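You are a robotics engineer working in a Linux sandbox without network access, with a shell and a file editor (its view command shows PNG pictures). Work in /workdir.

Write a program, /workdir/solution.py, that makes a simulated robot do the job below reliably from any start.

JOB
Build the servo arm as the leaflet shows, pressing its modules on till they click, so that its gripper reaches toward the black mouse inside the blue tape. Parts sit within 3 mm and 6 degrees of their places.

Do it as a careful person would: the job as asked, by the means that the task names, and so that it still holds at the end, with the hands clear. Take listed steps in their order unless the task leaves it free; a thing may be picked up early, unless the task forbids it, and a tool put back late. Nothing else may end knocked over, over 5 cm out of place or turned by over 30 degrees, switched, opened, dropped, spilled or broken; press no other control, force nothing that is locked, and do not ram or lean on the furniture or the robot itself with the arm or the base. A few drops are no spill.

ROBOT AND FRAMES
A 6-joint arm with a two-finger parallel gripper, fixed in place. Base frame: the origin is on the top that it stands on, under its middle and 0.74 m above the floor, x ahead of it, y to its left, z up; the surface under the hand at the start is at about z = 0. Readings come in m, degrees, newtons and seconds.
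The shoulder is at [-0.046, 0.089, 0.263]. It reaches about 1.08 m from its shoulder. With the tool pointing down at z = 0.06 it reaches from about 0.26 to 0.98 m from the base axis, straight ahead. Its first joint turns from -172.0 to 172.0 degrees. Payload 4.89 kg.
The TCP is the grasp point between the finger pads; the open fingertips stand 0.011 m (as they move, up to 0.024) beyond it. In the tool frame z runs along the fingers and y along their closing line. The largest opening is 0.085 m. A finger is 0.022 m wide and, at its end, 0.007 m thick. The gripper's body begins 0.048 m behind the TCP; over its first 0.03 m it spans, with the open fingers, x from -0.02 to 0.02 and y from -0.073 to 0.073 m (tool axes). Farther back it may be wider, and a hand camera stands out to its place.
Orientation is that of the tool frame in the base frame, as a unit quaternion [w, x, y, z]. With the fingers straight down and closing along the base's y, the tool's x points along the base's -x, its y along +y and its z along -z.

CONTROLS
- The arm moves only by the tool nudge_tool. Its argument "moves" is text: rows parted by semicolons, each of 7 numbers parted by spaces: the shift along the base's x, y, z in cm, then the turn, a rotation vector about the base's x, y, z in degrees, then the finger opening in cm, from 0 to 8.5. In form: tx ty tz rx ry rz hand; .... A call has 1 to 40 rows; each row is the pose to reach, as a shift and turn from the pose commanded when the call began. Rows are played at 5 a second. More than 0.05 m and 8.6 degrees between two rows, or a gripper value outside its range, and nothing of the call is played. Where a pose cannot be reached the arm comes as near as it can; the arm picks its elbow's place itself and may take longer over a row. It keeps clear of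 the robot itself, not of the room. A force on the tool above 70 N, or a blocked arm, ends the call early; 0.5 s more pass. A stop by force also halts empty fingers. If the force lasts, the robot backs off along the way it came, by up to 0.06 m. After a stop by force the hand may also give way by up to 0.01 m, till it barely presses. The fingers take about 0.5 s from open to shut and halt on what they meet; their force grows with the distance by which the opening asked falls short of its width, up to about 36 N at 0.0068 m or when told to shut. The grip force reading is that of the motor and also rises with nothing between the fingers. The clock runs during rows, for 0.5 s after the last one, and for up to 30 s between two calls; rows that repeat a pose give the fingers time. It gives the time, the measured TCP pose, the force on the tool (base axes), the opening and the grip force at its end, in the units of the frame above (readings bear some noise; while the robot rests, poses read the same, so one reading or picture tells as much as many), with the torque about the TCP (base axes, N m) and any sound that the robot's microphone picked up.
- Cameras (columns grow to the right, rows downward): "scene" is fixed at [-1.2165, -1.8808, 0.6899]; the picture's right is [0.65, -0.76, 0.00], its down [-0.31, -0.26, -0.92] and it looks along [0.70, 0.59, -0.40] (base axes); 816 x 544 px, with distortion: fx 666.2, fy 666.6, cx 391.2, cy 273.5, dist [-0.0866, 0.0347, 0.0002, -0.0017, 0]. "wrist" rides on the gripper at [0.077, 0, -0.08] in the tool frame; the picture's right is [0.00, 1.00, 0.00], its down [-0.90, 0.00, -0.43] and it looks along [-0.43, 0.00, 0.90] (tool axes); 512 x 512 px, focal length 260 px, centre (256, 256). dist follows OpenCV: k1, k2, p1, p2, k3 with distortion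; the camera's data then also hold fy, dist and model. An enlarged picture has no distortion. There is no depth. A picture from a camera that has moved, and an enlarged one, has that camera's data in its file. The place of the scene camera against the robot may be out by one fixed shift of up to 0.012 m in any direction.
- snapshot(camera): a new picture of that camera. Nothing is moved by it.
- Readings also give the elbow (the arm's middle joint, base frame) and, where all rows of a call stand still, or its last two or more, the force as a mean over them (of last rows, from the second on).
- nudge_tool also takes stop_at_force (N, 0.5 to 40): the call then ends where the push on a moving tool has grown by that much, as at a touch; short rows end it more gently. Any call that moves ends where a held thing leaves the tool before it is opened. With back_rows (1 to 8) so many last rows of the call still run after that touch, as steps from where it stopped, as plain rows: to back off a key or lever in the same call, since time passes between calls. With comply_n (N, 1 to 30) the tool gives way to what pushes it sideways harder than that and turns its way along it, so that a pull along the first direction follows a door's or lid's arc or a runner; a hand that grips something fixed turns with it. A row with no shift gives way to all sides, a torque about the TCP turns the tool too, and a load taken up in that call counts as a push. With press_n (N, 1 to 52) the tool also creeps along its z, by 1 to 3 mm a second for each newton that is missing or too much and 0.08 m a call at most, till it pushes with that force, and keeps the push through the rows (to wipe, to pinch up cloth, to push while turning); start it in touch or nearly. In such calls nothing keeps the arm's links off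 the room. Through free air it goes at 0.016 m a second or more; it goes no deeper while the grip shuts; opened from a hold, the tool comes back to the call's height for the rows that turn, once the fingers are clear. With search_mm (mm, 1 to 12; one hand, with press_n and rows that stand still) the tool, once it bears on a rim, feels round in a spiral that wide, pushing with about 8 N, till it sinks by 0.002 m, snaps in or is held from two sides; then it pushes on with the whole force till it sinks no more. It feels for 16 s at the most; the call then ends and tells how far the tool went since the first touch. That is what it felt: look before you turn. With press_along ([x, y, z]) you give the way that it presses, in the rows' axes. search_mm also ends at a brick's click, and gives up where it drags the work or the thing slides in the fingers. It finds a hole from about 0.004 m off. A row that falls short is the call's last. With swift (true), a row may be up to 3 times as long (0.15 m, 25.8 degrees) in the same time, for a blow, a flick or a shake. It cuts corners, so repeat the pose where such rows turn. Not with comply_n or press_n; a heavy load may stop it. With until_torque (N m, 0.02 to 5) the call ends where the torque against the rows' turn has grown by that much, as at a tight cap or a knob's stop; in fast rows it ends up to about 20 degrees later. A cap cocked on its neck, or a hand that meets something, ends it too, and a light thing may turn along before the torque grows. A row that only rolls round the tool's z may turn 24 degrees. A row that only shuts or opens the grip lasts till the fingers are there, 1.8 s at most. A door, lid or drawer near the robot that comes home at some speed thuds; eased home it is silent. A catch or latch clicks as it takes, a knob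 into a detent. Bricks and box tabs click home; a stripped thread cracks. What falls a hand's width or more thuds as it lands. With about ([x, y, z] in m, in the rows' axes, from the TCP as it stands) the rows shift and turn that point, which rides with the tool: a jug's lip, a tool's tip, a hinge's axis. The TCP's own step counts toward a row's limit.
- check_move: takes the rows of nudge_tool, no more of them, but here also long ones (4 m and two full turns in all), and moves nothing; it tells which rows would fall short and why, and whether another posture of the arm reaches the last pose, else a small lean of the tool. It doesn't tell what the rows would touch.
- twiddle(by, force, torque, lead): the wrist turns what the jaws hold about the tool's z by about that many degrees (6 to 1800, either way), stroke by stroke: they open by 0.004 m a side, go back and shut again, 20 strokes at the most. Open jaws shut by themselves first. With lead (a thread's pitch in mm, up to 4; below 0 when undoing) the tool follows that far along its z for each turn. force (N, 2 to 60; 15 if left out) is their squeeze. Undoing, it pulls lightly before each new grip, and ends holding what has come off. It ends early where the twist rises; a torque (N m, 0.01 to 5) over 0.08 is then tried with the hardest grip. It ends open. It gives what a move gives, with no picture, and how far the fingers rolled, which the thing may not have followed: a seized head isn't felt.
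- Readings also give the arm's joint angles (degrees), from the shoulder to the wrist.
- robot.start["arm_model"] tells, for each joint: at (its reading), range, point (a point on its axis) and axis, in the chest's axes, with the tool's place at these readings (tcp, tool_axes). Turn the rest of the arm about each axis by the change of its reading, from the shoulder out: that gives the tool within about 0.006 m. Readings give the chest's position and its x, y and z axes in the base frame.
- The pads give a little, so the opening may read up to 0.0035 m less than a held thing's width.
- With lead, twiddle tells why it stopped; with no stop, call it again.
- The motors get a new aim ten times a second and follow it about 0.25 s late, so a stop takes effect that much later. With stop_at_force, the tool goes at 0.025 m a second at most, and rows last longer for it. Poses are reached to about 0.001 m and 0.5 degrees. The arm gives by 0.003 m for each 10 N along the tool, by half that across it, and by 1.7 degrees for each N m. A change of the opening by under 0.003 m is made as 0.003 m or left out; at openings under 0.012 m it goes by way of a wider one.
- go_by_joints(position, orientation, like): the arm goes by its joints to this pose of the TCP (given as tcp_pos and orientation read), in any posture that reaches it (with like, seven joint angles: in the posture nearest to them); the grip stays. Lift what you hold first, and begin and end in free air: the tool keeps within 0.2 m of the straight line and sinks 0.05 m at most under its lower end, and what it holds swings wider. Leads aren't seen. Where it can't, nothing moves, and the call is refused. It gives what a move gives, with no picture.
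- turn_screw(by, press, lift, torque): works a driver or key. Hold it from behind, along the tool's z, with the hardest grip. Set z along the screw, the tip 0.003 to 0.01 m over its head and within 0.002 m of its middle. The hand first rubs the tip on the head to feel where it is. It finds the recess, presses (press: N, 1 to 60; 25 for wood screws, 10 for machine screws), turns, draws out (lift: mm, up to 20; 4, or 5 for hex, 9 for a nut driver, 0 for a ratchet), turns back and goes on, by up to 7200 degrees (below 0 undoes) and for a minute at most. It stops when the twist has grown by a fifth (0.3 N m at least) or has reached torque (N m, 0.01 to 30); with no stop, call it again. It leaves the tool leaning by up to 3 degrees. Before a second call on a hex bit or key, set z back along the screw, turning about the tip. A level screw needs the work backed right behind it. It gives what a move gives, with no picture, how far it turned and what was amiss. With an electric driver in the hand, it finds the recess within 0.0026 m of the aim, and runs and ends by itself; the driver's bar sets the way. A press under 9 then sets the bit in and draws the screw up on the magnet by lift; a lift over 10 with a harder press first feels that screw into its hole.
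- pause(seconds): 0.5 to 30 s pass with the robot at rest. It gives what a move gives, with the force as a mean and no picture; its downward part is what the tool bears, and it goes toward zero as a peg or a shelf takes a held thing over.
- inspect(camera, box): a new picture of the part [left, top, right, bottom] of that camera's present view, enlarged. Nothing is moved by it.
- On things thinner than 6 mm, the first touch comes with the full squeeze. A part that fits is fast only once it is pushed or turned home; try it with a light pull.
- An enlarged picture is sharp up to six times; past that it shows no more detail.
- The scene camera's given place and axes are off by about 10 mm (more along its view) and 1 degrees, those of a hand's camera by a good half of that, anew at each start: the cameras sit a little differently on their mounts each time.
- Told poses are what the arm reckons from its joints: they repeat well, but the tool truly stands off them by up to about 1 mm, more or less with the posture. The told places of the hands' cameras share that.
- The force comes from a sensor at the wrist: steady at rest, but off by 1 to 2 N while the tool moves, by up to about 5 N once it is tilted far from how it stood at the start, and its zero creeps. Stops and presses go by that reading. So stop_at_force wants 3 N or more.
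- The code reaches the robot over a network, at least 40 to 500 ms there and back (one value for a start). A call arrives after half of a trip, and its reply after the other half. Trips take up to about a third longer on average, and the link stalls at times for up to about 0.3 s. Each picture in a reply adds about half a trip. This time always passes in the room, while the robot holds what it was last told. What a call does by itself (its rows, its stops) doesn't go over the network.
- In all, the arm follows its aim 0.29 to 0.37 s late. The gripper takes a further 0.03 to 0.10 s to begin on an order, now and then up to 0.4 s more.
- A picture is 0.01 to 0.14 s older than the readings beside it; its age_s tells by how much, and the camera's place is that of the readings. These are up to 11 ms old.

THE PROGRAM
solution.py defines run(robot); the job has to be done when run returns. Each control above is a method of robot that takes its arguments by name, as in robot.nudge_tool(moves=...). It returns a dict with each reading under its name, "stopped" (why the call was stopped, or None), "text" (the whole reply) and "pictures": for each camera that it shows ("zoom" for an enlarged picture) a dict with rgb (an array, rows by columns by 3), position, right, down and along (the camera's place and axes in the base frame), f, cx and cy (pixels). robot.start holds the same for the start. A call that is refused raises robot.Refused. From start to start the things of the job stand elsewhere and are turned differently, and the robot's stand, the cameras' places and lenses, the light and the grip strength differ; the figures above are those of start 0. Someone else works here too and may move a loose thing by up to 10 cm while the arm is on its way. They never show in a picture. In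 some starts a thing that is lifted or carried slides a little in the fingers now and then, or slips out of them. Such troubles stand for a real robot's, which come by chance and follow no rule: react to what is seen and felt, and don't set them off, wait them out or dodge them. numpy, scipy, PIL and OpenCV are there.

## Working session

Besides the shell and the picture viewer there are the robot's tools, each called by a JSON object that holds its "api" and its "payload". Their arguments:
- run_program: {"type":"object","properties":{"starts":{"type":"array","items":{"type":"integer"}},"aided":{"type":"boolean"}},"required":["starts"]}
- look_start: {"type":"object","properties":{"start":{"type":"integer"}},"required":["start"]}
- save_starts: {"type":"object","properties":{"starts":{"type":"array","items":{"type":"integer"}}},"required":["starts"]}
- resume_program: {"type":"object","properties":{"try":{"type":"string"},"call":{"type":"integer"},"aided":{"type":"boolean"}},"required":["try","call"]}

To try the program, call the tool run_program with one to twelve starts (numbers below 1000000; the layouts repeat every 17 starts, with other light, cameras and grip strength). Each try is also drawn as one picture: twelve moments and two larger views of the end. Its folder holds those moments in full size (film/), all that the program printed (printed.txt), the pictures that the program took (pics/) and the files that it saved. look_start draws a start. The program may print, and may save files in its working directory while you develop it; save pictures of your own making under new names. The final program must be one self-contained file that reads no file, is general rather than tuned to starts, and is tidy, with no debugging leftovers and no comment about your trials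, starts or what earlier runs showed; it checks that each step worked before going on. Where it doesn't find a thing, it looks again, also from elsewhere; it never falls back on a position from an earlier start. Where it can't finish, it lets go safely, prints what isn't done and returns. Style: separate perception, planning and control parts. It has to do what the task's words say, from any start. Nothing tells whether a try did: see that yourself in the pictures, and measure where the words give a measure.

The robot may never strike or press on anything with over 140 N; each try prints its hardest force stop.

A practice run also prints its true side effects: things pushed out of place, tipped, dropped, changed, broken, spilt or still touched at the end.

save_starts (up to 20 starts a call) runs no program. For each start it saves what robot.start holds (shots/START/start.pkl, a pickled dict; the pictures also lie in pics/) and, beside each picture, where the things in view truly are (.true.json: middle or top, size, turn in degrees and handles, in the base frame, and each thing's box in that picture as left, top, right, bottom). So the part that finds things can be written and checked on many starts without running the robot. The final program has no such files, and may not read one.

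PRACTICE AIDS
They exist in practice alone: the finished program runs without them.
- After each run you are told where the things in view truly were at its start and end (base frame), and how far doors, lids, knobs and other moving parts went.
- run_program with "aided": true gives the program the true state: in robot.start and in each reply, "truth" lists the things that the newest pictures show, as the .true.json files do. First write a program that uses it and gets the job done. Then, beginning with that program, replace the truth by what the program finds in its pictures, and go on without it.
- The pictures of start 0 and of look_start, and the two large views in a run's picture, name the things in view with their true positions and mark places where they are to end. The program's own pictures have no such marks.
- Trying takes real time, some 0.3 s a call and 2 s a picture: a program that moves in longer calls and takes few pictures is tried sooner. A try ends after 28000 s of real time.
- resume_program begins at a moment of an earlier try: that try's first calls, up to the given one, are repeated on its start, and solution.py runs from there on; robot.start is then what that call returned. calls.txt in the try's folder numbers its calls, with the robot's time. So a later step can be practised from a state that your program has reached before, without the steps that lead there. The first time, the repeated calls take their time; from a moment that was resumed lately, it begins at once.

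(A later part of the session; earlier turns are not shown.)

```bash
cd /workdir && cat src/40_planning.py | tail -n +331
```

```text
        for between in arcs(space, out[-1], back[-1], opening, load, cruise):
            yield out + between + back[::-1] + [second]


def attitude(yaw, toward=0.0, lean=0.0):
    """The tool's axes: turned by a yaw, and leaning so that the fingers point toward a bearing."""
    return turn(heading(toward - 90) * lean) @ turn((0, 0, yaw)) @ DOWNWARD


def viewpoints(space, lens, spot, distance, yaw, lean, unhidden=False):
    """Free poses from which the camera sees a spot along the fingers.

    Those come first that are nearest to a wished yaw and lean (outward, leftward), both from the spot's bearing.
    """
    bearing = space.kinematics.bearing(spot)
    options = itertools.product((0, 50, -50, 100, -100, 180), range(-40, 41, 10), (-30, -20, 0, 20, 30), (0, 90))
    for spin, outward, leftward, farther in sorted(
            options, key=lambda o: abs(o[0]) / 4 + np.hypot(o[1] - lean[0], o[2] - lean[1]) + o[3] / 5):
        slant = np.hypot(outward, leftward)
        axes = attitude(bearing + yaw + spin, bearing + np.degrees(np.arctan2(leftward, outward)), slant)
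        away = (distance + farther) / np.cos(np.radians(slant)) ** 0.7
        tool = pose(spot - axes[:, 2] * away - axes @ lens.mount[:3, 3], axes)
        if space.room(tool, FULL_OPENING) >= 20 and (not unhidden or space.sees((tool @ lens.mount)[:3, 3], spot)):
            yield tool


def finger_axes(closing, up, lean=0.0):
    """The tool's axes for closing along a line, with the fingers pointing down but for a lean about that line."""
    along = turn(closing * lean) @ unit(closing * (closing @ up) - up)
    return np.c_[np.cross(closing, along), closing, along]


def pinch_pose(pinch, place, flip):
    """The tool's pose for a pinch on a standing part."""
    axes = finger_axes(np.array(pinch.closing, float) * flip, np.array(Z))
    return place @ pose(pinch.point, axes) @ pose((0, 0, pinch.depth - tip_reach(pinch.width)))


def lean_cost(lean):
    return np.abs(lean) / 25 + (lean / 40) ** 2


def extremes(values, masks):
    """The least and the greatest of some values within each of several masks."""
    return np.array([np.where(masks, values, 1e3).min(-1), np.where(masks, values, -1e3).max(-1)])


def pad_places(points, up):
    """Where the pads would meet two opposite faces of a part that lies on a table: (cost, width, point).

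    All is in the tool's axes, about the part's centroid; the point lies between the fingertips.
    """
    x, y, z = points.T
    slides, tips = (grid.ravel() for grid in np.meshgrid(np.arange(x.min() // 5 + 1, x.max() / 5) * 5,
                                                         np.arange(z.min() + 7, z.max() + 8, 3.5)))
    aside, behind = np.abs(x - slides[:, None]), tips[:, None] - z
    met = (aside < 10) & (behind > 1) & (behind < 36)
    sides, passed = extremes(y, met), extremes(y, (aside < 12.5) & (behind > -1.5))
    widths, spots = sides[1] - sides[0], np.c_[slides, sides.mean(0), tips]
    floor_gaps = spots @ up - 11 * abs(up[0]) - (widths / 2 + 12) * abs(up[1]) - (points @ up).min()
    good = (np.abs(sides - passed).max(0) < 0.6) & (widths > 7) & (widths < 74) & (floor_gaps > 2.2)
    faces = [met[good] & (np.abs(y - side[good, None]) < 0.7) for side in sides]
    bounds = np.array([[extremes(values, face) for values in (x, z)] for face in faces])
    low, high = bounds[:, :, 0].max(0), bounds[:, :, 1].min(0)
    size, lever = np.linalg.norm(np.maximum(high - low, 0), axis=0), np.linalg.norm(low + high, axis=0) / 2
    costs = (30 + 1.5 * lever) / np.maximum(size, 1) + np.maximum(4 - floor_gaps[good], 0) / 2
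    firm = (high - low > -0.5).all(0) & (size > 6) & (lever < 4 * size)
    return sorted(zip(costs[firm], widths[good][firm], spots[good][firm]), key=score)


@functools.cache
def grips(name, up):
    """All ways to hold a part that lies with some direction up: (cost, width, the tool's pose in its frame)."""
    part, up, found = PARTS[name], unit(up), []
    lines = [(np.array(line, float), None) for line in (X, Y, Z)]
    if part.round_piece:
        axis, diameter = part.round_piece
        lines += [(turn(np.multiply(axis, angle)) @ Y, diameter) for angle in range(15, 180, 15) if angle != 90]
    level = [(line, wanted) for line, wanted in lines if abs(line @ up) < 0.6]
    for (closing, wanted), lean in itertools.product(level, np.arange(-67.5, 68, 7.5)):
        axes, chosen = finger_axes(closing, up, lean), []
        for cost, width, spot in pad_places((surface(part.shape) - part.shape.centroid) @ axes, up @ axes):
            if abs(width - (wanted or width)) > 1:
                continue
            if len(chosen) < 4 and all(np.linalg.norm(spot - other) > 9 for other in chosen):
                chosen.append(spot)
                tool = pose(part.shape.centroid, axes) @ pose(spot - (0, 0, tip_reach(width)))
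                cost += lean_cost(lean) + 5 * abs(closing @ up)
                found += [(cost, width, tool @ pose(yaw=yaw)) for yaw in (0, 180)]
    return sorted(found, key=score)


def grips_at(name, place):
    return [(cost, width, place @ tool) for cost, width, tool in grips(name, tuple(place[2, :3].round(2)))]


@dataclass
class Pick:
    """How to take a part: the tool's pose, the opening on the way in, and the gap that leaves."""
    load: Load
    tool: np.ndarray
    opening: float
    room: float

    @property
    def hover(self):
        return self.tool @ pose((0, 0, -HOVER))


def plan_pick(space, name, place, width, tool):
    """The best opening for taking a part with the tool at a pose; None if the hand has no room."""
    if not space.kinematics.reaches(tool) or space.scene.bars(tool):
        return None
    own = apply(inverse(tool) @ place, surface(PARTS[name].shape))
    shut_room = space.room(tool, width)
    if shut_room < 1 or box_gaps(hand_boxes(width)[2:], own).min() < 0:
        return None
    best, way = None, [tool @ pose((0, 0, -back)) for back in (0, 15, 35, HOVER)]
    for extra in (18, 12, 8, 5):
        opening = min(width + extra, FULL_OPENING)
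        swept = hand_boxes(opening)
        swept[:, 0, 2] -= HOVER
        if box_gaps(swept, own).min() < 1.5:
            continue
        room = min(space.room_along(way, opening, needed=1.0), shut_room, extra / 2)
        if room > 1.0 and (best is None or room > best.room):
            best = Pick(Load(name, width, inverse(tool) @ place), tool, opening, room)
        if room >= extra / 2:
            break
    return best


def seat_room(space, load, seat):
    """The hand's room as it puts a load on its seat, opens and draws back."""
    tool = space.scene.board @ seat @ inverse(load.hold)
    way = [tool, shifted(tool, (0, 0, 20)), shifted(tool, (0, 0, 50)), tool @ pose((0, 0, -HOVER))]
    return -1.0 if space.scene.bars(tool) else space.room_along(way, load.width + 8, needed=0.8)


def seatings(space, name, place):
    """Ways to take and seat a standing part with the tool upright: (cost, pick, the part's pose on the board)."""
    part = PARTS[name]
    turns = [(spin, 1) for spin in np.arange(0, 360, part.period)] if part.period < 180 else [(0, 1), (0, -1)]
    for (rank, pinch), (spin, flip) in itertools.product(enumerate(part.pinches), turns):
        start = place @ pose(yaw=spin)
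        pick = plan_pick(space, name, start, pinch.width, pinch_pose(pinch, start, flip))
        end_spins = [spin] if part.shape.words else np.arange(0, 360, max(part.period, 90))
        for seat in [pose(part.seat, yaw=end_spin) for end_spin in end_spins if pick]:
            room = seat_room(space, pick.load, seat)
            if room < 0.8:
                continue
            tool = space.scene.board @ seat @ inverse(pick.load.hold)
            rolls = np.array([space.kinematics.roll(pick.tool), space.kinematics.roll(tool)])
            cost = abs(rolls[0] - rolls[1]) / 200 + np.maximum(abs(rolls) - 160, 0).sum() / 2
            cost -= min(pick.room, 7) + 0.5 * min(room, 4) + 0.1 * space.room(shifted(tool, (0, 0, 45)), pinch.width + 8)
            cost += 1.5 * rank * (not part.round_piece) + max(abs(rolls[1]) - 100, 0) * part.keyed_unseen
            yield cost, pick, seat


def plan_seating(space, name, place):
    """The best way to take a part to its seat: (pick, the part's pose on the board), or None."""
    if place[2, 2] < STANDING:
        return None
    best = min(seatings(space, name, place), key=score, default=None)
    if best is None and not PARTS[name].clicks and len(space.scene.built) > list(PARTS).index(name):
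        return plan_slipping_in(space, name, place)
    return best and best[1:]


def plan_slipping_in(space, name, place):
    """Like plan_seating, but with the tool leaning, for a part that has to go back under the built arm."""
    seat = pose(PARTS[name].seat)
    for _, width, tool in grips_at(name, place):
        if seat_room(space, Load(name, width, inverse(tool) @ place), seat) > 2:
            pick = plan_pick(space, name, place, width, tool)
            if pick:
                return pick, seat
    return None


def free_spots(space, shape, near, count=24):
    """Spots on the table with room for a shape; best are the roomy ones near a point and in easy reach."""
    scene = space.scene
    spots = Grid.about(scene.board, 640, 20.0).all_points().reshape(-1, 3)
    spots = spots[(spots[:, :2] @ scene.ground[:, :2].T + scene.ground[:, 2]).max(1) < 0]
    clear = KDTree(space.points[:, :2]).query(spots[:, :2])[0] - (shape.high - shape.low)[:2].min() / 2
    radius = np.linalg.norm((spots - space.kinematics.shoulder)[:, :2], axis=1)
    cost = np.linalg.norm(spots - near, axis=1) / 90 - np.minimum(clear, 65) / 9 + np.maximum(abs(radius - 620) - 230, 0) / 25
    chosen = []
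    for spot in spots[clear > 18][np.argsort(cost[clear > 18])]:
        if len(chosen) < count and all(np.linalg.norm(spot - other) > 45 for other in chosen):
            chosen.append(spot)
    return chosen


def improves(before, after):
    """Whether a part has come much nearer to standing, by the cosines of its tilts."""
    return after > min(before + 0.2, 0.99)


def best_release(load, standing):
    """How best to let a load go on the table so that it stands, or comes nearer to it: (cost, up, up at rest)."""
    ups, ends = topples(load.shape)
    seen = ups @ load.hold[:3, :3].T
    floor = (apply(load.hold, load.shape.corners) @ seen.T).min(0)
    gaps = [(box_corners(hand_boxes(load.width + extra), np.eye(4)) @ seen.T).min(1) - floor for extra in (0, 12)]
    gaps = np.minimum(*gaps)
    tipping = angle_between(ups, ends)
    costs = 7 * (1 - ends[:, 2]) + 4 * (ends[:, 2] < 0.99) + 20 * ~improves(standing, ends[:, 2])
    costs += (tipping > 1) * (3 + tipping / 7) + lean_cost(angle_between(seen, -np.array(Z))) + 5 * np.abs(seen[:, 1])
    able = (gaps[:4].min(0) > 1.8) & (gaps[4:].min(0) > 5) & (seen[:, 2] < -0.38) & (np.abs(seen[:, 1]) < 0.72)
    best = np.where(able & (ends[:, 2] > standing - 0.2), costs, np.inf)
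    return best.min(), ups[best.argmin()], ends[best.argmin()]


def transfers(space, name, place):
    """Ways to take a part and let it go nearer to standing, about the best first: (pick, up, up at rest)."""
    options = []
    for cost, width, tool in grips_at(name, place):
        if space.kinematics.reaches(tool):
            more, up, end = best_release(Load(name, width, inverse(tool) @ place), place[2, 2])
            options += [(cost + more, width, tool, up, end)] * int(np.isfinite(more))
    waiting = []
    for cost, width, tool, up, end in sorted(options, key=score):
        while waiting and waiting[0][0] <= cost:
            yield waiting.pop(0)[1:]
        pick = plan_pick(space, name, place, width, tool)
        if pick:
            waiting = sorted(waiting + [(cost + max(6 - pick.room, 0), pick, up, end)], key=score)
    yield from (option[1:] for option in waiting)


def plan_transfer(space, name, place, accept):
    """Takes a part and lays it down elsewhere: (pick, (its pose when let go, its pose at rest)), or None."""
    shape, refused = PARTS[name].shape, set()
    spots = free_spots(space, shape, foot(shape, place))
    for pick, up, end in itertools.islice(transfers(space, name, place), 30):
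        held, budget = laid(shape, up), 12
        fallen = toppled(shape, held, end)
        for spot in spots:
            options = []
            for there in (pose(spot, yaw=yaw) for yaw in range(0, 360, 30)):
                tool, final = there @ held @ inverse(pick.load.hold), there @ fallen
                key = (*spot, *final[:2, :3].round(1).ravel())
                if key in refused or space.scene.bars(tool) or not space.kinematics.reaches(tool):
                    continue
                clear = min(space.near(shape.bounds, each, 50) for each in (there @ held, final))
                way = [tool @ pose((0, 0, -back)) for back in (0, 30, HOVER)] + [shifted(tool, (0, 0, 30))]
                if clear > 18 and space.room_along(way, pick.load.width + 12, needed=4) >= 4:
                    spun = abs(space.kinematics.roll(tool) - space.kinematics.roll(pick.tool))
                    options.append((spun / 15 - clear, key, there @ held, final))
            for _, key, goal, final in sorted(options, key=score)[:3]:
                if accept(final):
                    return pick, (goal, final)
                refused.add(key)
                budget -= 1
            if budget <= 0:
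                break
    return None


def easy_to_seat(space, name, place):
    return place[2, 2] > STANDING and any(pick.room >= 4 and space.room(pick.hover, pick.opening) >= 15
                                          for _, pick, _ in seatings(space, name, place))


def plan_remedy(kinematics, scene, name):
    """A transfer that brings a part to where it can be seated from, or at least be brought nearer to standing."""
    now, then = Space(kinematics, scene, name), Space(kinematics, scene.before(name), name)

    def accept(place):
        if place[2, 2] > STANDING:
            return easy_to_seat(then, name, place)
        return any(improves(place[2, 2], end[2]) for _, _, end in itertools.islice(transfers(now, name, place), 3))

    return plan_transfer(now, name, scene.loose[name], accept)


def blocker(kinematics, scene, name):
    """A neighbour that can be moved, and without which a part could be taken; None if there is none."""
    movable = scene.loose | {other: scene.board @ seat for other, seat in scene.built.items() if not PARTS[other].clicks}
    distances = {other: difference(place, scene.loose[name])[0] for other, place in movable.items() if other != name}
    for other in sorted((other for other in distances if distances[other] < 170), key=distances.get):
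        built = {key: seat for key, seat in scene.built.items() if key != other}
        freed = replace(scene, built=built, loose={key: place for key, place in scene.loose.items() if key != other})
        if next(transfers(Space(kinematics, freed, name), name, scene.loose[name]), None) and \
                plan_remedy(kinematics, replace(freed, loose={**scene.loose, other: movable[other]}), other):
            return other
    return None


def plan_push(space, name, place):
    """The tool's pose with its shut fingertips on top of a part, over its socket; None if there is no room."""
    part = PARTS[name]
    above = np.r_[part.mate[:2], part.shape.high[2] + 10]
    top = above - np.array(Z) * part.shape.cast(above, -np.array([Z], float))[0][0]
    own, options = apply(place, surface(part.shape)), []
    for yaw in range(0, 360, 90):
        tool = place @ pose(top, attitude(yaw)) @ pose((0, 0, -tip_reach(0)))
        proud = -box_gaps(hand_boxes(0), apply(inverse(tool), own)).min()
        room = space.room_along([shifted(tool, (0, 0, up)) for up in (0, 30)], 0)
        if room > 2 and proud < 0.6:
            options.append((room - abs(space.kinematics.roll(tool)) / 30, tool))
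    return max(options, key=score)[1] if options else None
```

```bash
cd /workdir && cat src/50_control.py; head -200 src/60_job.py
```

```text
# ======================================================================================
# Control
# ======================================================================================

GIVE = 0.37                 # mm by which the arm yields to each newton along the tool
MOST_TRIES = 12             # for each part


class Trouble(Exception):
    """A step did not go as planned."""


class Arm:
    """Moves the tool and takes pictures."""

    def __init__(self, robot):
        self.robot = robot
        self.lens = Lens()
        self.opening = FULL_OPENING         # as last asked for
        self.camera_offsets = []
        self.sounds = []
        self.note(robot.start)
        self.aim = self.tool

    def note(self, reply):
        w, x, y, z = reply['orientation']
        self.tool = pose(np.array(reply['tcp_pos']) * 1000, Rotation.from_quat([x, y, z, w]).as_matrix())
        self.width = reply['width'] * 1000
        self.force = np.array(reply['ft_force'])
        self.torque = np.array(reply['ft_torque'])
        return self.listen(reply)

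    def listen(self, reply):
        for line in reply.get('text', '').splitlines():
            if line.startswith('heard'):
                self.sounds += re.findall('[a-z]+', line)[1:]
        return reply

    def clicked(self):
        return 'snap' in self.sounds or 'click' in self.sounds

    def rows(self, tools):
        """Poses as the text of rows."""
        rows, spin = [], np.zeros(3)
        for tool in tools:
            short = turn_of(tool[:3, :3] @ self.aim[:3, :3].T)
            spin = min((short, short - 360 * unit(short)), key=lambda way: np.linalg.norm(way - spin))
            rows.append(np.r_[(tool[:3, 3] - self.aim[:3, 3]) / 10, spin, self.opening / 10])
        return '; '.join(' '.join(f'{value:.3f}' for value in row) for row in rows)

    def can_follow(self, tools):
        """Asks the robot whether it could go through the poses."""
        some = tools[::-1][::len(tools) // 40 + 1][::-1]
        return 'fall short' not in self.robot.check_move(moves=self.rows(some))['text']

    def play(self, tools, opening=None, **options):
        """Plays poses as rows, in one call."""
        self.opening = self.opening if opening is None else float(np.clip(opening, 0, FULL_OPENING))
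        reply = self.note(self.robot.nudge_tool(moves=self.rows(tools), **options))
        if 'press_n' in options:
            self.aim = self.tool @ pose((0, 0, -GIVE * self.force @ self.tool[:3, 2]))
        elif reply['stopped'] or difference(tools[-1], self.tool)[0] > 2:
            self.aim = shifted(self.tool, -GIVE * self.force * (np.linalg.norm(self.force) > 4))
        else:
            self.aim = blend(tools[-1], self.tool, 0.5)
        if 'left the tool' in (reply['stopped'] or ''):
            raise Trouble('the part slipped out of the fingers')
        return reply

    def follow(self, tools, opening=None, speed=1.0):
        """Goes through the poses, starting and ending gently."""
        rows = pace([self.aim] + list(tools), speed)
        rows += [rows[-1]] * 2
        for first in range(0, len(rows), 40):
            reply = self.play(rows[first:first + 40], opening)
            if reply['stopped']:
                raise Trouble(f"the arm stopped on its way: {reply['stopped']}")
        if difference(rows[-1], self.tool)[0] > 2:
            self.play(straight(self.aim, rows[-1])[:38] + [rows[-1]] * 2)
        if difference(rows[-1], self.tool)[0] > 5:
            raise Trouble('the arm fell short of its aim')

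    def move(self, tool, opening=None, speed=1.0):
        self.follow(straight(self.aim, tool), opening, speed)

    def feel(self, tool, force, spacing=5.0):
        """Goes straight to a pose unless the tool meets something; tells whether it did."""
        rows = straight(self.aim, tool, spacing)
        return bool(self.play(rows[:39] + [rows[:39][-1]], stop_at_force=force)['stopped'])

    def ease(self):
        """Takes the push off the tool."""
        for _ in range(3):
            if -self.force @ self.tool[:3, 2] < 3:
                break
            self.play([self.tool] * 3)

    def fingers(self, opening, rows=3):
        return self.play([self.aim] * rows, opening)

    def view(self, points=None, pad=1.25, window=None):
        """A picture; enlarged on the given points or window, if any."""
        if points is not None:
            whole = self.robot.start['pictures']['wrist']
            pixels = View(whole, self.tool, self.width, self.lens).pixels(points)
            side = whole['rgb'].shape[0]
            low, high = np.clip(pixels.min(0), 0, side), np.clip(pixels.max(0), 0, side)
            size = int(np.clip((high - low).max() * pad, side / 5, side - 2))
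            left, top = np.clip((low + high - size) / 2, 0, side - size)
            window = (left, top, left + size, top + size)
        if window is None:
            picture = self.listen(self.robot.snapshot(camera='wrist'))['pictures']['wrist']
        else:
            picture = self.listen(self.robot.inspect(camera='wrist', box=[int(v) for v in window]))['pictures']['zoom']
        axes = Rotation.from_matrix(np.c_[picture['right'], picture['down'], picture['along']]).as_matrix()
        told = pose(np.array(picture['position']) * 1000, axes) @ inverse(TOLD_MOUNT)
        self.camera_offsets.append(told[:3, 3] - self.tool[:3, 3])
        told = shifted(told, -np.mean(self.camera_offsets, axis=0))
        return View(picture, blend(self.tool, told, 0.5), self.width, self.lens)


def blend(first, second, share):
    step = turn_of(second[:3, :3] @ first[:3, :3].T)
    return pose(first[:3, 3] + share * (second - first)[:3, 3], turn(step * share) @ first[:3, :3])


def pace(tools, speed):
    """Rows along a path, within the limits of a row and slower at both ends."""
    efforts = [max(shift / 44, spin / 8) / speed for shift, spin in map(difference, tools, tools[1:])]
    marks = np.r_[0, np.cumsum(efforts)] + np.arange(len(tools)) * 1e-9
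    count = int(np.ceil(marks[-1] + 1.2))
    steps = np.minimum(np.minimum(np.arange(1, count + 1), np.arange(count, 0, -1)) * 0.4, 1)
    while steps.sum() < marks[-1]:
        steps = np.insert(steps, len(steps) // 2, 1.0)
    places = np.interp(np.cumsum(steps) / steps.sum() * marks[-1], marks, np.arange(len(tools)))
    return [blend(tools[min(int(at), len(tools) - 2)], tools[min(int(at), len(tools) - 2) + 1],
                  at - min(int(at), len(tools) - 2)) for at in places]


class Scout:
    """Moves the hand about, and keeps the scene up to date from what its camera sees."""

    AHEAD = (120, 0, 392, 272)      # the part of the picture that looks along the fingers

    def __init__(self, robot):
        self.arm = Arm(robot)
        self.kinematics = Kinematics(robot.start)
        self.scene = Scene(table=LEAFLET.high[2])
        self.load = None

    def space(self, without=None):
        return Space(self.kinematics, self.scene, without)

    def go(self, tool, opening=None, then=()):
        """Travels to a pose, if there is a free way to it and the arm can go on to the poses after it."""
        arm = self.arm
        cruise = 0 if self.load else self.scene.table + 175
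        for way in itertools.islice(routes(self.space(), arm.aim, tool, max(opening or 0, arm.width), self.load, cruise), 3):
            if arm.can_follow(way + list(then)):
                arm.follow(way, opening)
                return True
        return False

    def face(self, spot, distance, yaw=0, lean=(0, 0), unhidden=False):
        """Brings the camera over a spot, with the hand empty and open; tells whether it could."""
        tools = viewpoints(self.space(), self.arm.lens, spot, distance, yaw, lean, unhidden)
        return any(self.go(tool, FULL_OPENING) for tool in itertools.islice(tools, 6))

    def look_round(self, spot, distance, radius, leans, unhidden=False):
        """Enlarged views of the table round a spot, one for each wished lean."""
        ring = np.add(spot, [radius * heading(angle) for angle in range(0, 360, 30)])
        yaw = -100 if apply(inverse(self.scene.board), spot)[1] > 0 else 100
        return [self.arm.view(ring, 1.1) for lean in leans if self.face(spot, distance, yaw, lean, unhidden)]

    def find_board(self):
        """Finds the board, and with it the camera's true place on the hand."""
        arm, kinematics = self.arm, self.kinematics
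        start = kinematics.coordinates(arm.aim)
        arm.move(kinematics.tool_at([start[0], max(start[1], 465), max(start[2], 380), *start[3:]]), FULL_OPENING)
        for bearing in (0, 35, -35, 70, -70):
            if not self.go(kinematics.tool_at([bearing, 465, 420, 0, 0, bearing])):
                continue
            view = arm.view()
            arm.lens.table = table_colour([view])
            board = find_board(view, kinematics.shoulder * (1, 1, 0) + 600 * heading(bearing))
            if board is None:
                continue
            wishes = ((0, (0, 0)), (0, (20, 0)), (70, (0, 20)), (130, (10, 0)), (-70, (-10, -20)), (-150, (0, 0)))
            views = [arm.view(apply(board, BOARD.points)) for yaw, lean in wishes if self.face(board[:3, 3], 440, yaw, lean)]
            if len(views) >= 4:
                rough = guess_mount(arm.lens, views, [fit_board(board, view).place for view in views])
                found = calibrate(arm.lens, views, rough)
                if np.nanmedian(found.support) > 0.6:
                    self.scene.board = pose(found.place[:3, 3], yaw=yaw_of(found.place))
                    return
            arm.lens.mount = TOLD_MOUNT.copy()
        raise Trouble('the base board was not found')

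    def sweep(self, columns, rows, distance):
        """A wide and an enlarged view from over each of some points in the board's frame."""
        views = []
        for number, x in enumerate(columns):
            for y in rows[::1 if number % 2 else -1]:
                spot = apply(self.scene.board, (x, y, 0))
                if np.linalg.norm((spot - self.kinematics.shoulder)[:2]) > 170 and self.face(spot, distance, -100 if y > 0 else 100):
                    views += [self.arm.view(), self.arm.view(window=self.AHEAD)]
        return views

    def survey(self):
        """Finds the parts and all else that stands round the board."""
        scene = self.scene
        kinds = {name: (part.shape, part.period) for name, part in PARTS.items()} | {'stand': (STAND, 180)}
        views = self.sweep((-400, -200, 0, 200, 400), (-200, 0, 200), 470)
        self.arm.lens.table = table_colour(views[1::2])
        leaflets = [(LEAFLET, place) for place in find_leaflets(views, scene.board)]
        found = {}
        for rows in ((), (-100, 100), (-290, 0, 230)):
            views += self.sweep((-500, -300, -100, 100, 300, 440), rows, 430)
            relief = Relief(Grid.about(scene.board, (660, 440), 4.0), views)
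            known = [(BOARD, scene.board)] + leaflets + [(kinds[name][0], place) for name, place in found.items()]
            spots = [spot for spot in relief.spots(known) if 170 < np.linalg.norm((spot - self.kinematics.shoulder)[:2]) < 1170]
            found |= recognise({name: kind for name, kind in kinds.items() if name not in found}, spots, views, known)
            if found.keys() >= PARTS.keys():
                break
        scene.table = scene.board[2, 3]
        scene.loose = {name: found[name] for name in PARTS if name in found}
        scene.fixtures = leaflets + [(STAND, place) for name, place in found.items() if name not in PARTS]
        scene.clutter = relief.clutter(scene.things())
        scene.enclose()

    def find_again(self, name):
        """Looks for a part that is not where it was thought to be, first close by and then all over the table."""
        part, scene = PARTS[name], self.scene
        regions = [(apply(scene.board, (x, 0, 0)), 330, 480) for x in (-280, 280)]
        if name in scene.loose:
            spot = np.r_[foot(part.shape, scene.loose[name])[:2], scene.table]
            regions = [(spot, 150, 340), (spot, 300, 480)] + regions
        for middle, reach, distance in regions:
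            views = self.look_round(middle, distance, reach + 20, ((20, 0), (0, 20), (0, -20)))
            others = scene.around(middle, 1.5 * reach, name)
            for merit, place in seek(part, views, scene.floors(middle, reach), others) if views else ():
                if merit < 0.8 or foot(part.shape, place)[2] > scene.table + 5 or part.shape.words:
                    merit, place = self.look_closely(name, place)
                if merit > LEAST_MERIT + 0.05:
                    return scene.note(name, place)
        raise Trouble(f'the {name} was not found')

    def look_closely(self, name, guess):
        """Looks from several sides at what may be a part: (merit, pose)."""
        part, scene = PARTS[name], self.scene
        spot = apply(guess, part.shape.middle)
        views = self.look_round(spot, 270, part.shape.radius + 35, ((0, 0), (30, 0), (-10, 30), (-10, -30)), True)
        if len(views) < 2:
            return 0.0, guess
        return study(part, guess, views, scene.levels(spot), scene.around(spot, 150, name))

    def find_board_again(self):
        scene = self.scene
        views = self.look_round(scene.board[:3, 3], 520, 260, ((20, 0), (0, 20), (0, -20)))
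        found = refit_board(scene.assembly(), scene.board, views) if views else None
        if found is None or not np.nanmedian(found.support) > 0.5:
            raise Trouble('the base board was not found')
        scene.board = found.place

    def check(self, name, least=LEAST_MERIT):
        """Looks at a loose part from where the hand is; tells whether it is about where it should be."""
        part, place = PARTS[name], self.scene.loose[name]
        view = self.arm.view(apply(place, part.shape.corners), 1.7)
        merit, seen = examine(part, place, [view], self.scene.around(place[:3, 3], 120, name))
        if merit > least:
            self.scene.loose[name] = seen
        return merit > least


class Builder(Scout):
    """Takes the parts and builds them in."""

    def __init__(self, robot):
        super().__init__(robot)
        self.in_hand = None         # how the load looked when its hold was last known
        self.unsure = set()         # the things that have to be looked for
        self.shaken = False         # whether something fell since the parts that lie free on the board were checked

    def holding(self):
        return self.load is not None and self.arm.width > 0.5 * self.load.width and self.arm.opening == 0

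    def locate(self):
        """Looks for all things whose place is not sure."""
        if 'board' in self.unsure:
            self.find_board_again()
            self.unsure.discard('board')
        for name in [name for name in PARTS if name in self.unsure]:
            self.find_again(name)
            self.unsure.discard(name)

    def take(self, name, planner):
        """Picks a part up as a planner says, and gives what it planned for it; None if there is no plan."""
        scene, confirmed = self.scene, False
        for _ in range(8):
            plan, expected = planner(), scene.loose[name]
            if plan is None:
                return None
            pick, goal = plan
            if not self.go(pick.hover, pick.opening, [pick.tool]):
                scene.barred.append(pick.tool)
            elif self.check(name) or confirmed:
                if is_near(expected, scene.loose[name], 3, 4):
                    self.grip(pick, scene.loose[name] @ inverse(expected) @ pick.tool)
                    return goal
            else:
                self.find_again(name)
                confirmed = is_near(expected, scene.loose[name], 2, 4)
        raise Trouble(f'the {name} could not be approached')

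    def grip(self, pick, tool):
        """Goes down on a part, shuts the fingers, and lifts it."""
        arm, load = self.arm, replace(pick.load)
        place = tool @ load.hold
        arm.move(tool @ pose((0, 0, -35)))
        self.unsure.add(load.name)
        if arm.feel(tool, 7):
            self.scene.barred.append(tool)
            raise Trouble(f'the fingers met something at the {load.name}')
        arm.fingers(0, 4)
        if not -4.5 < arm.width - load.width < 2.5:
            arm.fingers(pick.opening)
            self.scene.barred.append(tool)
            raise Trouble(f'the fingers did not close on the {load.name}')
        load.hold = load.hold.copy()
        load.hold[[0, 2], 3] = (inverse(arm.tool) @ place)[[0, 2], 3]
        self.in_hand = fit_hold(load.shape, load.hold, arm.view(apply(place, load.shape.corners), 1.4),
                                self.scene.around(place[:3, 3], 80, load.name))
        self.load = load
        del self.scene.loose[load.name]
        self.unsure.discard(load.name)
        arm.move(shifted(arm.aim, (0, 0, 26)))
```

```bash
cd /workdir && tail -n +201 src/60_job.py
```

```text
    def bring(self, place, height):
        """Carries the load to some height over a pose, and gives a view of it there."""
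        arm, load = self.arm, self.load
        end = place @ inverse(load.hold)
        if not self.go(shifted(end, (0, 0, height)), then=[end]):
            self.scene.barred.append(end)
            raise Trouble(f'there is no way to carry the {load.name}')
        if not self.holding():
            raise Trouble(f'the {load.name} slipped out')
        view = arm.view(np.r_[apply(arm.tool @ load.hold, load.shape.corners), apply(place, load.shape.corners)], 1.4)
        slide = slide_in_hand(load.shape, self.in_hand, view, self.scene.around(place[:3, 3], 150))
        if slide is None:
            raise Trouble(f'the {load.name} has moved far in the fingers')
        load.hold, self.in_hand.place = slide @ load.hold, slide @ self.in_hand.place
        return view

    def let_go(self):
        """Opens the fingers, draws the hand back, and gives the pose in which the load was left."""
        arm, load = self.arm, self.load
        arm.ease()
        place = arm.tool @ load.hold
        arm.fingers(min(load.width + 9, FULL_OPENING))
        self.load, self.scene.loose[load.name] = None, place
        arm.move(arm.aim @ pose((0, 0, -HOVER)))
        return place

    def put_down(self, place, final):
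        """Lets the load go on the table in one pose, from which it is to come to rest in another."""
        name = self.load.name
        self.bring(place, 26)
        self.arm.feel(shifted(place @ inverse(self.load.hold), (0, 0, -4)), 4, 2.0)
        self.let_go()
        self.scene.loose[name] = final
        if not (is_near(place, final, 1, 1) and self.check(name, 0.7)):
            self.unsure.add(name)

    def aim_at(self, name, seat):
        """Brings the load over its seat, and gives the tool's pose that puts it home."""
        scene, load = self.scene, self.load
        view = self.bring(scene.board @ seat, PARTS[name].travel + 35)
        found = fit_mate(scene.assembly(), scene.board, apply(seat, PARTS[name].mate), view, [(load.shape, view.tool @ load.hold)])
        shift = difference(found.place, scene.board)[0]
        if found.support[0] < 0.4 or shift > 2.5:
            self.unsure.add('board')
            raise Trouble('the board is not where it was')
        return (found.place if found.support[0] > 0.6 else scene.board) @ seat @ inverse(load.hold)

    def insert(self, part, end):
        """Lowers the load till it has slid on to its seat; tells whether it has."""
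        arm = self.arm

        def sunk():
            return arm.tool[2, 3] - end[2, 3] < max(part.travel - 4, 4)

        arm.move(shifted(end, (0, 0, part.travel + 6)), speed=0.5)
        arm.feel(shifted(end, (0, 0, -2 if part.clicks else -4)), 5, 1.5)
        if part.keyed_unseen and not sunk():
            self.feel_for_key(sunk)
        if not sunk():
            arm.play([arm.aim] * 5, press_n=10)
        if not sunk() and not part.keyed_unseen:
            arm.play([arm.aim] * 5, press_n=10, search_mm=3)
        return sunk() or arm.clicked()

    def feel_for_key(self, sunk):
        """Turns the load under a light push till its socket catches on the peg, and takes the twist off again."""
        arm = self.arm

        def roll(angles):
            arm.play([pose(arm.aim[:3, 3], turn((0, 0, angle)) @ arm.aim[:3, :3]) for angle in angles], press_n=7)

        for _ in range(14):
            roll((1.5, 3, 4.5, 6, 7, 7, 7))
            if arm.torque[2] < -0.15:
                return roll((-1, -2, -2, -2))
            if sunk():
                return None

    def press(self, end, forces):
        """Presses harder and harder till there is a click, or the tool has sunk too far."""
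        arm = self.arm
        for force in forces:
            if not arm.clicked() and arm.tool[2, 3] > end[2, 3] - 3.5:
                arm.play([arm.aim] * 5, press_n=force)
        arm.ease()

    def push_home(self, name):
        """Presses on top of a part with the shut fingertips."""
        arm = self.arm
        end = plan_push(self.space(name), name, self.scene.loose[name])
        if end is not None and self.go(shifted(end, (0, 0, 30)), 0, [end]):
            arm.feel(shifted(end, (0, 0, -2)), 5, 1.5)
            self.press(end, (15, 22, 28, 34))
            arm.move(shifted(end, (0, 0, HOVER)), FULL_OPENING)

    def seat(self, name, seat):
        """Puts the load in its place, presses it home and checks it."""
        arm, scene, part = self.arm, self.scene, PARTS[name]
        for _ in range(3):
            end = self.aim_at(name, seat)
            arm.sounds.clear()
            if self.insert(part, end):
                break
            arm.ease()
            arm.move(shifted(arm.aim, (0, 0, part.travel + 25)), speed=0.5)
        else:
            raise Trouble(f'the {name} does not go on')
        if part.clicks:
            self.press(end, (12, 18, 22, 26))
        self.let_go()
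        scene.loose[name] = scene.board @ seat
        if part.clicks and not arm.clicked():
            self.push_home(name)
        if not (part.clicks and arm.clicked()):
            if not self.check(name):
                self.unsure.add(name)
            if part.clicks or name in self.unsure or not is_near(scene.board @ seat, scene.loose[name], 2.2, 4):
                raise Trouble(f'the {name} is not home')
        del scene.loose[name]
        scene.built[name] = seat

    def remedy(self, name):
        """Moves a part to where it is easier to take; tells whether that could be done."""
        goal = self.take(name, lambda: plan_remedy(self.kinematics, self.scene, name))
        if goal is not None:
            self.put_down(*goal)
            self.locate()
        return goal is not None

    def clear_away(self, name):
        """Moves a part from where it lies; first a neighbour, if that keeps the hand from it."""
        scene = self.scene
        if self.remedy(name):
            return
        other = blocker(self.kinematics, scene, name)
        if other in scene.built:
            scene.loose[other] = scene.board @ scene.built.pop(other)
        if other is None or not self.remedy(other) or not self.remedy(name):
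            scene.barred.clear()
            self.unsure.add(name)
            raise Trouble(f'the hand finds no room at the {name}')

    def look_ahead(self, name):
        """Before a tall part goes on, moves the later parts that it would put out of reach."""
        if PARTS[name].seat[2] + PARTS[name].shape.high[2] > 130:
            for later in [other for other in self.scene.loose if other != name]:
                space = Space(self.kinematics, self.scene.before(later), later)
                if not easy_to_seat(space, later, self.scene.loose[later]) and \
                        easy_to_seat(self.space(later), later, self.scene.loose[later]) or \
                        plan_seating(space, later, self.scene.loose[later]) is None:
                    self.remedy(later)

    def review(self):
        """Looks whether the parts that do not click are still in their places; those that are not count as loose."""
        scene = self.scene
        for name in [name for name in scene.built if not PARTS[name].clicks]:
            part, place = PARTS[name], scene.board @ scene.built[name]
            views = self.look_round(place[:3, 3], 300, part.shape.radius + 30, ((0, 0), (20, 20)), True)
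            seat = scene.built.pop(name)
            merit, seen = examine(part, place, views, scene.around(place[:3, 3], 150))
            if not views or merit > LEAST_MERIT and is_near(place, seen, 2.4, 4.5):
                scene.built[name] = seat
            else:
                scene.loose[name] = seen if merit > LEAST_MERIT else place
                self.find_again(name)
                if is_near(place, scene.loose[name], 2.4, 4.5):
                    scene.built[name] = seat
                    del scene.loose[name]
        self.shaken = False

    def recover(self):
        """Gets the hand empty and clear after some trouble."""
        arm, scene, load = self.arm, self.scene, self.load
        arm.play([arm.aim] * 2)
        if self.holding():
            arm.ease()
            arm.move(shifted(arm.aim, (0, 0, 20)), speed=0.5)
            return self.set_aside()
        if load is not None:
            place = arm.tool @ load.hold
            scene.loose[load.name] = shifted(place, (0, 0, scene.table - foot(load.shape, place)[2]))
            self.unsure.add(load.name)
            self.load, self.shaken = None, True
        back = arm.aim @ pose((0, 0, -40))
        if self.kinematics.reaches(back):
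            arm.move(back, speed=0.5)

    def set_aside(self):
        """Lays the load down on a free spot, as it is turned now, by touch alone."""
        arm, load, space = self.arm, self.load, self.space()
        place = arm.tool @ load.hold
        under = foot(load.shape, place)
        for spot in free_spots(space, load.shape, under):
            end = shifted(arm.tool, spot - under)
            if space.room(shifted(end, (0, 0, 8)), load.width + 12, load) > 6 and self.go(shifted(end, (0, 0, 35)), then=[end]):
                arm.feel(shifted(end, (0, 0, -10)), 4, 2.0)
                self.let_go()
                self.unsure.add(load.name)
                return
        raise Trouble(f'there is no room to lay the {load.name} down')

    def advance(self, name):
        """Builds a part in, or does the next thing that this needs."""
        scene = self.scene
        if name not in scene.loose:
            self.find_again(name)
        for other in scene.in_the_way(name):
            self.clear_away(other)
        if self.next_part() == name:
            self.look_ahead(name)
            seat = self.take(name, lambda: plan_seating(self.space(name), name, scene.loose[name]))
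            self.clear_away(name) if seat is None else self.seat(name, seat)

    def next_part(self):
        return next((name for name in PARTS if name not in self.scene.built), None)

    def build(self):
        """Builds all parts in, in their order, and tries again after trouble."""
        tries, troubled = collections.Counter(), False
        while tries[self.next_part()] < MOST_TRIES:
            tries[self.next_part()] += 1
            try:
                if troubled:
                    self.recover()
                    troubled = False
                self.locate()
                if self.shaken or self.next_part() is None:
                    self.review()
                if self.next_part() is None:
                    return
                self.advance(self.next_part())
            except Trouble as trouble:
                print(f'Trying again: {trouble}.')
                troubled = True

    def withdraw(self):
        """Ends with the hand empty and well above everything."""
        arm = self.arm
        for _ in range(3):
            try:
                if self.load is not None:
                    self.recover()
                if self.scene.board is not None:
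                    self.face(self.scene.board[:3, 3], 520)
                return
            except (Trouble, arm.robot.Refused) as trouble:
                print(f'While withdrawing: {trouble}.')


def run(robot):
    builder = Builder(robot)
    try:
        builder.find_board()
        builder.survey()
        builder.build()
    except (Trouble, robot.Refused) as trouble:
        print(f'Stopped: {trouble}.')
    builder.withdraw()
    left = [name for name in PARTS if name not in builder.scene.built]
    print('Not built in: ' + ', '.join(left) if left else 'The servo arm is built.')
```

```bash
cd /workdir && cat src/30_edges.py
```

```text
# ======================================================================================
# Perception
# ======================================================================================

# How the materials look, as red, green and blue over those of the table.
COLOURS = {
    'table': (1, 1, 1), 'black': (0.26, 0.26, 0.26), 'gloss': (0.2, 0.2, 0.2), 'wheel': (0.36, 0.36, 0.37),
    'white': (1.35, 1.32, 1.26), 'metal': (1, 1, 1), 'steel': (0.72, 0.72, 0.72), 'shaded steel': (0.52, 0.52, 0.52),
    'blue': (0.45, 0.58, 1.05), 'red': (1.1, 0.36, 0.32), 'yellow': (0.7, 0.54, 0.22), 'green': (0.42, 0.66, 0.52),
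    'wood': (1.25, 1.0, 0.65), 'tape': (0.4, 0.7, 1.1), 'tan': (0.62, 0.57, 0.45), 'paper': (1.2, 1.15, 1.1),
    'socket': (0.42, 0.42, 0.42),
}
FICKLE = ('metal', 'steel', 'shaded steel', 'yellow', 'socket')     # these look much lighter or darker with the light


class Lens:
    """What is learnt of the wrist camera: where it truly sits on the tool, and how it shows the table."""

    def __init__(self):
        self.mount = TOLD_MOUNT.copy()
        self.table = np.full(3, 128.0)


class View:
    """One picture of the wrist camera, with the tool's pose and opening at that moment."""

    def __init__(self, picture, tool, opening, lens):
        self.rgb = picture['rgb']
        self.focal = picture['f']
        self.centre = np.array([picture['cx'], picture['cy']]) - 0.5
        self.size = np.array(self.rgb.shape[1::-1])
        self.tool, self.opening, self.lens = tool, opening, lens

    @property
    def frame(self):
        return self.tool @ self.lens.mount

    def smooth(self):
        return cv2.GaussianBlur(self.rgb.astype(np.float32), (0, 0), 0.8)

    def free_of_hand(self):
        """One where the hand does not hide the picture."""
        coarse = np.stack(np.meshgrid(*(np.arange(4.0, side, 8) for side in self.size)), -1)
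        free = np.isinf(self.behind_hand(coarse.reshape(-1, 2), grow=3.0)).reshape(coarse.shape[:2])
        return cv2.resize(cv2.erode(free.astype(np.float32), np.ones((3, 3))), tuple(self.size))

    def pixels(self, points):
        seen = apply(inverse(self.frame), points)
        return seen[..., :2] / np.maximum(seen[..., 2:], 1.0) * self.focal + self.centre

    def rays(self, pixels):
        """Rays through pixels, scaled to advance by one along the camera's axis."""
        return np.c_[(pixels - self.centre) / self.focal, np.ones(len(pixels))] @ self.frame[:3, :3].T

    def holds(self, pixels, margin=0):
        return ((pixels > margin) & (pixels < self.size - 1 - margin)).all(-1)

    def sample(self, image, pixels):
        grid = pixels.astype(np.float32)
        return cv2.remap(image, grid[..., 0], grid[..., 1], cv2.INTER_LINEAR, borderMode=cv2.BORDER_REPLICATE)

    def behind_hand(self, pixels, grow=1.0):
        """How far along each pixel's ray the hand begins; infinite where it is not in the way."""
        rays = self.rays(pixels) @ self.tool[:3, :3]
        rays[np.abs(rays) < 1e-9] = 1e-9
        boxes = hand_boxes(self.opening)[:7] + np.array([-grow, grow])[:, None]
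        reach = (boxes[:, :, None] - self.lens.mount[:3, 3]) / rays
        enter, leave = reach.min(1).max(2), reach.max(1).min(2)
        return np.where((enter < leave) & (enter > 0), enter, np.inf).min(0)


@dataclass
class Outline:
    """Points on the edges that a shape should show in a view."""
    points: np.ndarray      # in the base frame
    pixels: np.ndarray
    normals: np.ndarray     # across the edge, in the picture
    change: np.ndarray      # the way the colour changes along the normal; zero if unknown
    scale: float            # pixels per mm
    length: float           # mm of edge per point


def outline(view, shape, place, others=(), spacing=5.0):
    """The visible edges between unlike materials. Others are (shape, pose) that may stand in the way."""
    eye = apply(inverse(place), view.frame[:3, 3])
    scale = view.focal / np.linalg.norm(eye - shape.middle)
    ends, owner, crease = [], [], []
    for number, solid in enumerate(shape.solids):
        facing = (solid.planes[:, :3] @ eye + solid.planes[:, 3] > 0)[solid.sides]
        square = (solid.planes[solid.sides[:, 0], :3] * solid.planes[solid.sides[:, 1], :3]).sum(1) < 0.1
        inner = facing.all(1) & square & (solid.material == 'white')
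        used = inner | (facing[:, 0] != facing[:, 1])
        ends.append(solid.edges[used])
        owner.append(np.full(used.sum(), number))
        crease.append(inner[used])
    ends, owner, crease = np.concatenate(ends), np.concatenate(owner), np.concatenate(crease)
    drawn = view.pixels(apply(place, ends))
    counts = np.minimum(np.linalg.norm(drawn[:, 1] - drawn[:, 0], axis=1) / spacing + 0.7, 200).astype(int)
    edge = np.repeat(np.arange(len(ends)), counts)
    share = (np.arange(len(edge)) - (np.cumsum(counts) - counts)[edge] + 0.5) / counts[edge]
    points = apply(place, ends[edge, 0] + share[:, None] * (ends[edge, 1] - ends[edge, 0]))
    pixels = view.pixels(points)
    inside = view.holds(pixels, 5)
    edge, points, pixels = edge[inside], points[inside], pixels[inside]
    normals = unit(drawn[edge, 1] - drawn[edge, 0])[:, ::-1] * [-1, 1]

    rays = view.rays(np.concatenate([pixels, pixels - 1.2 * normals, pixels + 1.2 * normals]))
    depth, hit = (a.reshape(3, -1) for a in shape.cast(eye, rays @ place[:3, :3]))
    distance = apply(inverse(view.frame), points)[:, 2]
    names = np.array([solid.material for solid in shape.solids] + ['table'])
    before, after = names[hit[1]], names[hit[2]]
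    visible = (depth[0] > distance - 0.4) & ((hit[1] == owner[edge]) | (hit[2] == owner[edge]))
    hand = view.behind_hand(pixels)
    visible &= (hand > distance) & (np.isinf(hand) | (hit[1:] >= 0).all(0))
    for other, there in others:
        start = apply(inverse(there), view.frame[:3, 3])
        far, which = (a.reshape(3, -1) for a in other.cast(start, rays @ there[:3, :3]))
        visible &= far[0] > distance - 1.0
        behind = np.array([solid.material for solid in other.solids] + ['table'])[which]
        before = np.where(far[1] < depth[1], behind[1], before)
        after = np.where(far[2] < depth[2], behind[2], after)
        depth = np.minimum(depth, far)
    change = np.array([np.subtract(COLOURS[b], COLOURS[a]) for a, b in zip(before, after)]).reshape(-1, 3)
    dark = np.isin([before, after], ('black', 'gloss'))
    known = (np.linalg.norm(change, axis=1) > 0.5) & (dark.any(0) | ~np.isin([before, after], FICKLE).any(0))
    keep = visible & (((before != after) & ~dark.all(0)) | crease[edge])
    return Outline(points[keep], pixels[keep], normals[keep], (unit(change) * known[:, None])[keep],
                   scale, spacing / scale)


def find_edges(view, lines, reach):
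    """For each point of an outline: how many pixels off the picture's edge lies, and its contrast."""
    reach = max(3, int(reach * lines.scale))
    steps = np.arange(-reach - 2.0, reach + 3.0)
    across = lines.pixels[:, None] + steps[None, :, None] * lines.normals[:, None]
    along = (lines.normals[:, ::-1] * [1, -1])[:, None]
    profile = np.mean([view.sample(view.smooth, across + side * along) for side in (-1.5, 0, 1.5)], axis=0)
    slope = (profile[:, 2:] - profile[:, :-2]) / 2
    slope = np.where(lines.change.any(1)[:, None], (slope * lines.change[:, None]).sum(2), np.linalg.norm(slope, axis=2))
    left, mid, right = slope[:, :-2], slope[:, 1:-1], slope[:, 2:]
    steps = steps[2:-2]
    merit = np.where((mid >= left) & (mid > right), np.sqrt(np.maximum(mid, 0)), 0) * np.exp(-0.7 * (steps / reach) ** 2)
    best = (np.arange(len(merit)), merit.argmax(1))
    fine = 0.5 * (left - right)[best] / np.minimum((left - 2 * mid + right)[best], -1e-6)
    return steps[best[1]] + np.clip(fine, -1, 1), np.where(merit[best] > 0, mid[best], 0)


def edge_equations(view, lines, reach):
    """Misses in mm, their weights, and the way each point has to move to shrink its miss."""
    if not len(lines.points):
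        return np.zeros(0), np.zeros(0), np.zeros((0, 3))
    offset, contrast = find_edges(view, lines, reach)
    seen = apply(inverse(view.frame), lines.points)
    way = np.c_[lines.normals, -(lines.normals * seen[:, :2]).sum(1) / seen[:, 2]]
    weight = np.clip((contrast - 1.5) / 6, 0, 1) * lines.length / 10 / 0.15 ** 2
    return offset * seen[:, 2] / view.focal, weight, way @ view.frame[:3, :3].T


def motion_columns(points, way, about):
    """How the misses answer to a shift along, and a turn about, the axes of a frame."""
    return np.c_[way @ about[:3, :3], np.radians(np.cross(points - about[:3, 3], way) @ about[:3, :3])]


def robust_step(matrix, miss, weight, sigmas, so_far, reach):
    """Least squares step that pays little heed to outliers and keeps near the first guess."""
    prior = np.asarray(sigmas, float) ** -2
    step = np.zeros(len(prior))
    for tolerance in np.geomspace(reach, max(reach / 4, 0.25), 6):
        trust = weight / (1 + ((miss - matrix @ step) / tolerance) ** 2) ** 2
        step = np.linalg.solve(matrix.T @ (matrix * trust[:, None]) + np.diag(prior),
                               matrix.T @ (trust * miss) - prior * so_far)
    return step


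@dataclass
class Sighting:
    """A fitted pose, and for each view the share of the outline that the picture bears out."""
    place: np.ndarray
    support: np.ndarray


ON_TABLE = (20, 20, 0.25, 0.05, 0.05, 20)
ANYHOW = (10, 10, 10, 15, 15, 15)
POSE_NOISE = 0.25


def fit_pose(shape, place, views, sigmas=ON_TABLE, reaches=(4, 2.5, 1.5, 1, 0.8), others=(), axes=None):
    """Moves a shape till its edges meet those in the views.

    The sigmas say how freely it may shift along and turn about the given axes (else the base's).
    """
    sigmas = np.r_[sigmas, np.full(3 * len(views), POSE_NOISE if len(views) > 1 else 1e-3)]
    total = np.zeros(len(sigmas))
    for reach in reaches:
        about = pose(apply(place, shape.middle), np.eye(3) if axes is None else axes)
        rows, misses, weights = [], [], []
        for k, view in enumerate(views):
            own = slice(6 + 3 * k, 9 + 3 * k)
            lines = outline(view, shape, shifted(place, total[own]), others)
            miss, weight, way = edge_equations(view, lines, reach)
            block = np.zeros((len(miss), len(sigmas)))
            block[:, :6], block[:, own] = motion_columns(lines.points, way, about), way
            rows.append(block), misses.append(miss), weights.append(weight)
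        step = robust_step(np.concatenate(rows), np.concatenate(misses), np.concatenate(weights), sigmas, total, reach)
        total += step
        place = about @ small_pose(step[:6]) @ inverse(about) @ place
    return Sighting(place, np.array([support(view, shape, shifted(place, total[6 + 3 * k:9 + 3 * k]), others)
                                     for k, view in enumerate(views)]))


def support(view, shape, place, others=()):
    """The share of a shape's outline that a view bears out; not a number if little of it shows."""
    lines = outline(view, shape, place, others)
    if len(lines.points) < 12:
        return np.nan
    offset, contrast = find_edges(view, lines, 1.5)
    return float(np.mean((np.abs(offset) < max(0.6 * lines.scale, 0.9)) & (contrast > 2.0)))


def calibrate(lens, views, board):
    """Finds the camera's place on the tool and the board's pose from views of the board."""
    sigmas = np.r_[30, 30, 3, 0.1, 0.1, 10, 10, 10, 10, 1, 1, 1, np.full(3 * len(views), POSE_NOISE)]
    total = np.zeros(len(sigmas))
    for reach in (7, 5, 4, 3, 2, 1.5, 1, 1):
        rows, misses, weights = [], [], []
        for k, view in enumerate(views):
            own = slice(12 + 3 * k, 15 + 3 * k)
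            lines = outline(view, BOARD, shifted(board, total[own]), spacing=7)
            miss, weight, way = edge_equations(view, lines, reach)
            block = np.zeros((len(miss), len(sigmas)))
            block[:, :6] = motion_columns(lines.points, way, board)
            block[:, 6:12], block[:, own] = -motion_columns(lines.points, way, view.frame), way
            rows.append(block), misses.append(miss), weights.append(weight * 0.2)
        step = robust_step(np.concatenate(rows), np.concatenate(misses), np.concatenate(weights), sigmas, total, reach)
        total += step
        board = board @ small_pose(step[:6])
        lens.mount = lens.mount @ small_pose(step[6:12])
    return Sighting(board, np.array([support(view, BOARD, shifted(board, total[12 + 3 * k:15 + 3 * k]))
                                     for k, view in enumerate(views)]))


def guess_mount(lens, views, boards):
    """Roughly places the camera so that the board's poses, found view by view, come to agree."""
    middles = np.array([board[:3, 3] for board in boards])
    rows = [np.c_[view.frame[:3, :3], -np.eye(3)] for view in views]
    matrix = np.r_[np.concatenate(rows), np.diag([0.05, 0.05, 0.05, 0, 0, 1])]
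    wanted = np.r_[-middles.ravel(), np.zeros(6)]
    answer = np.linalg.lstsq(matrix, wanted, rcond=None)[0]
    lens.mount = lens.mount @ pose(answer[:3])
    return pose(answer[3:], yaw=yaw_of(np.sum(boards, axis=0)))
```

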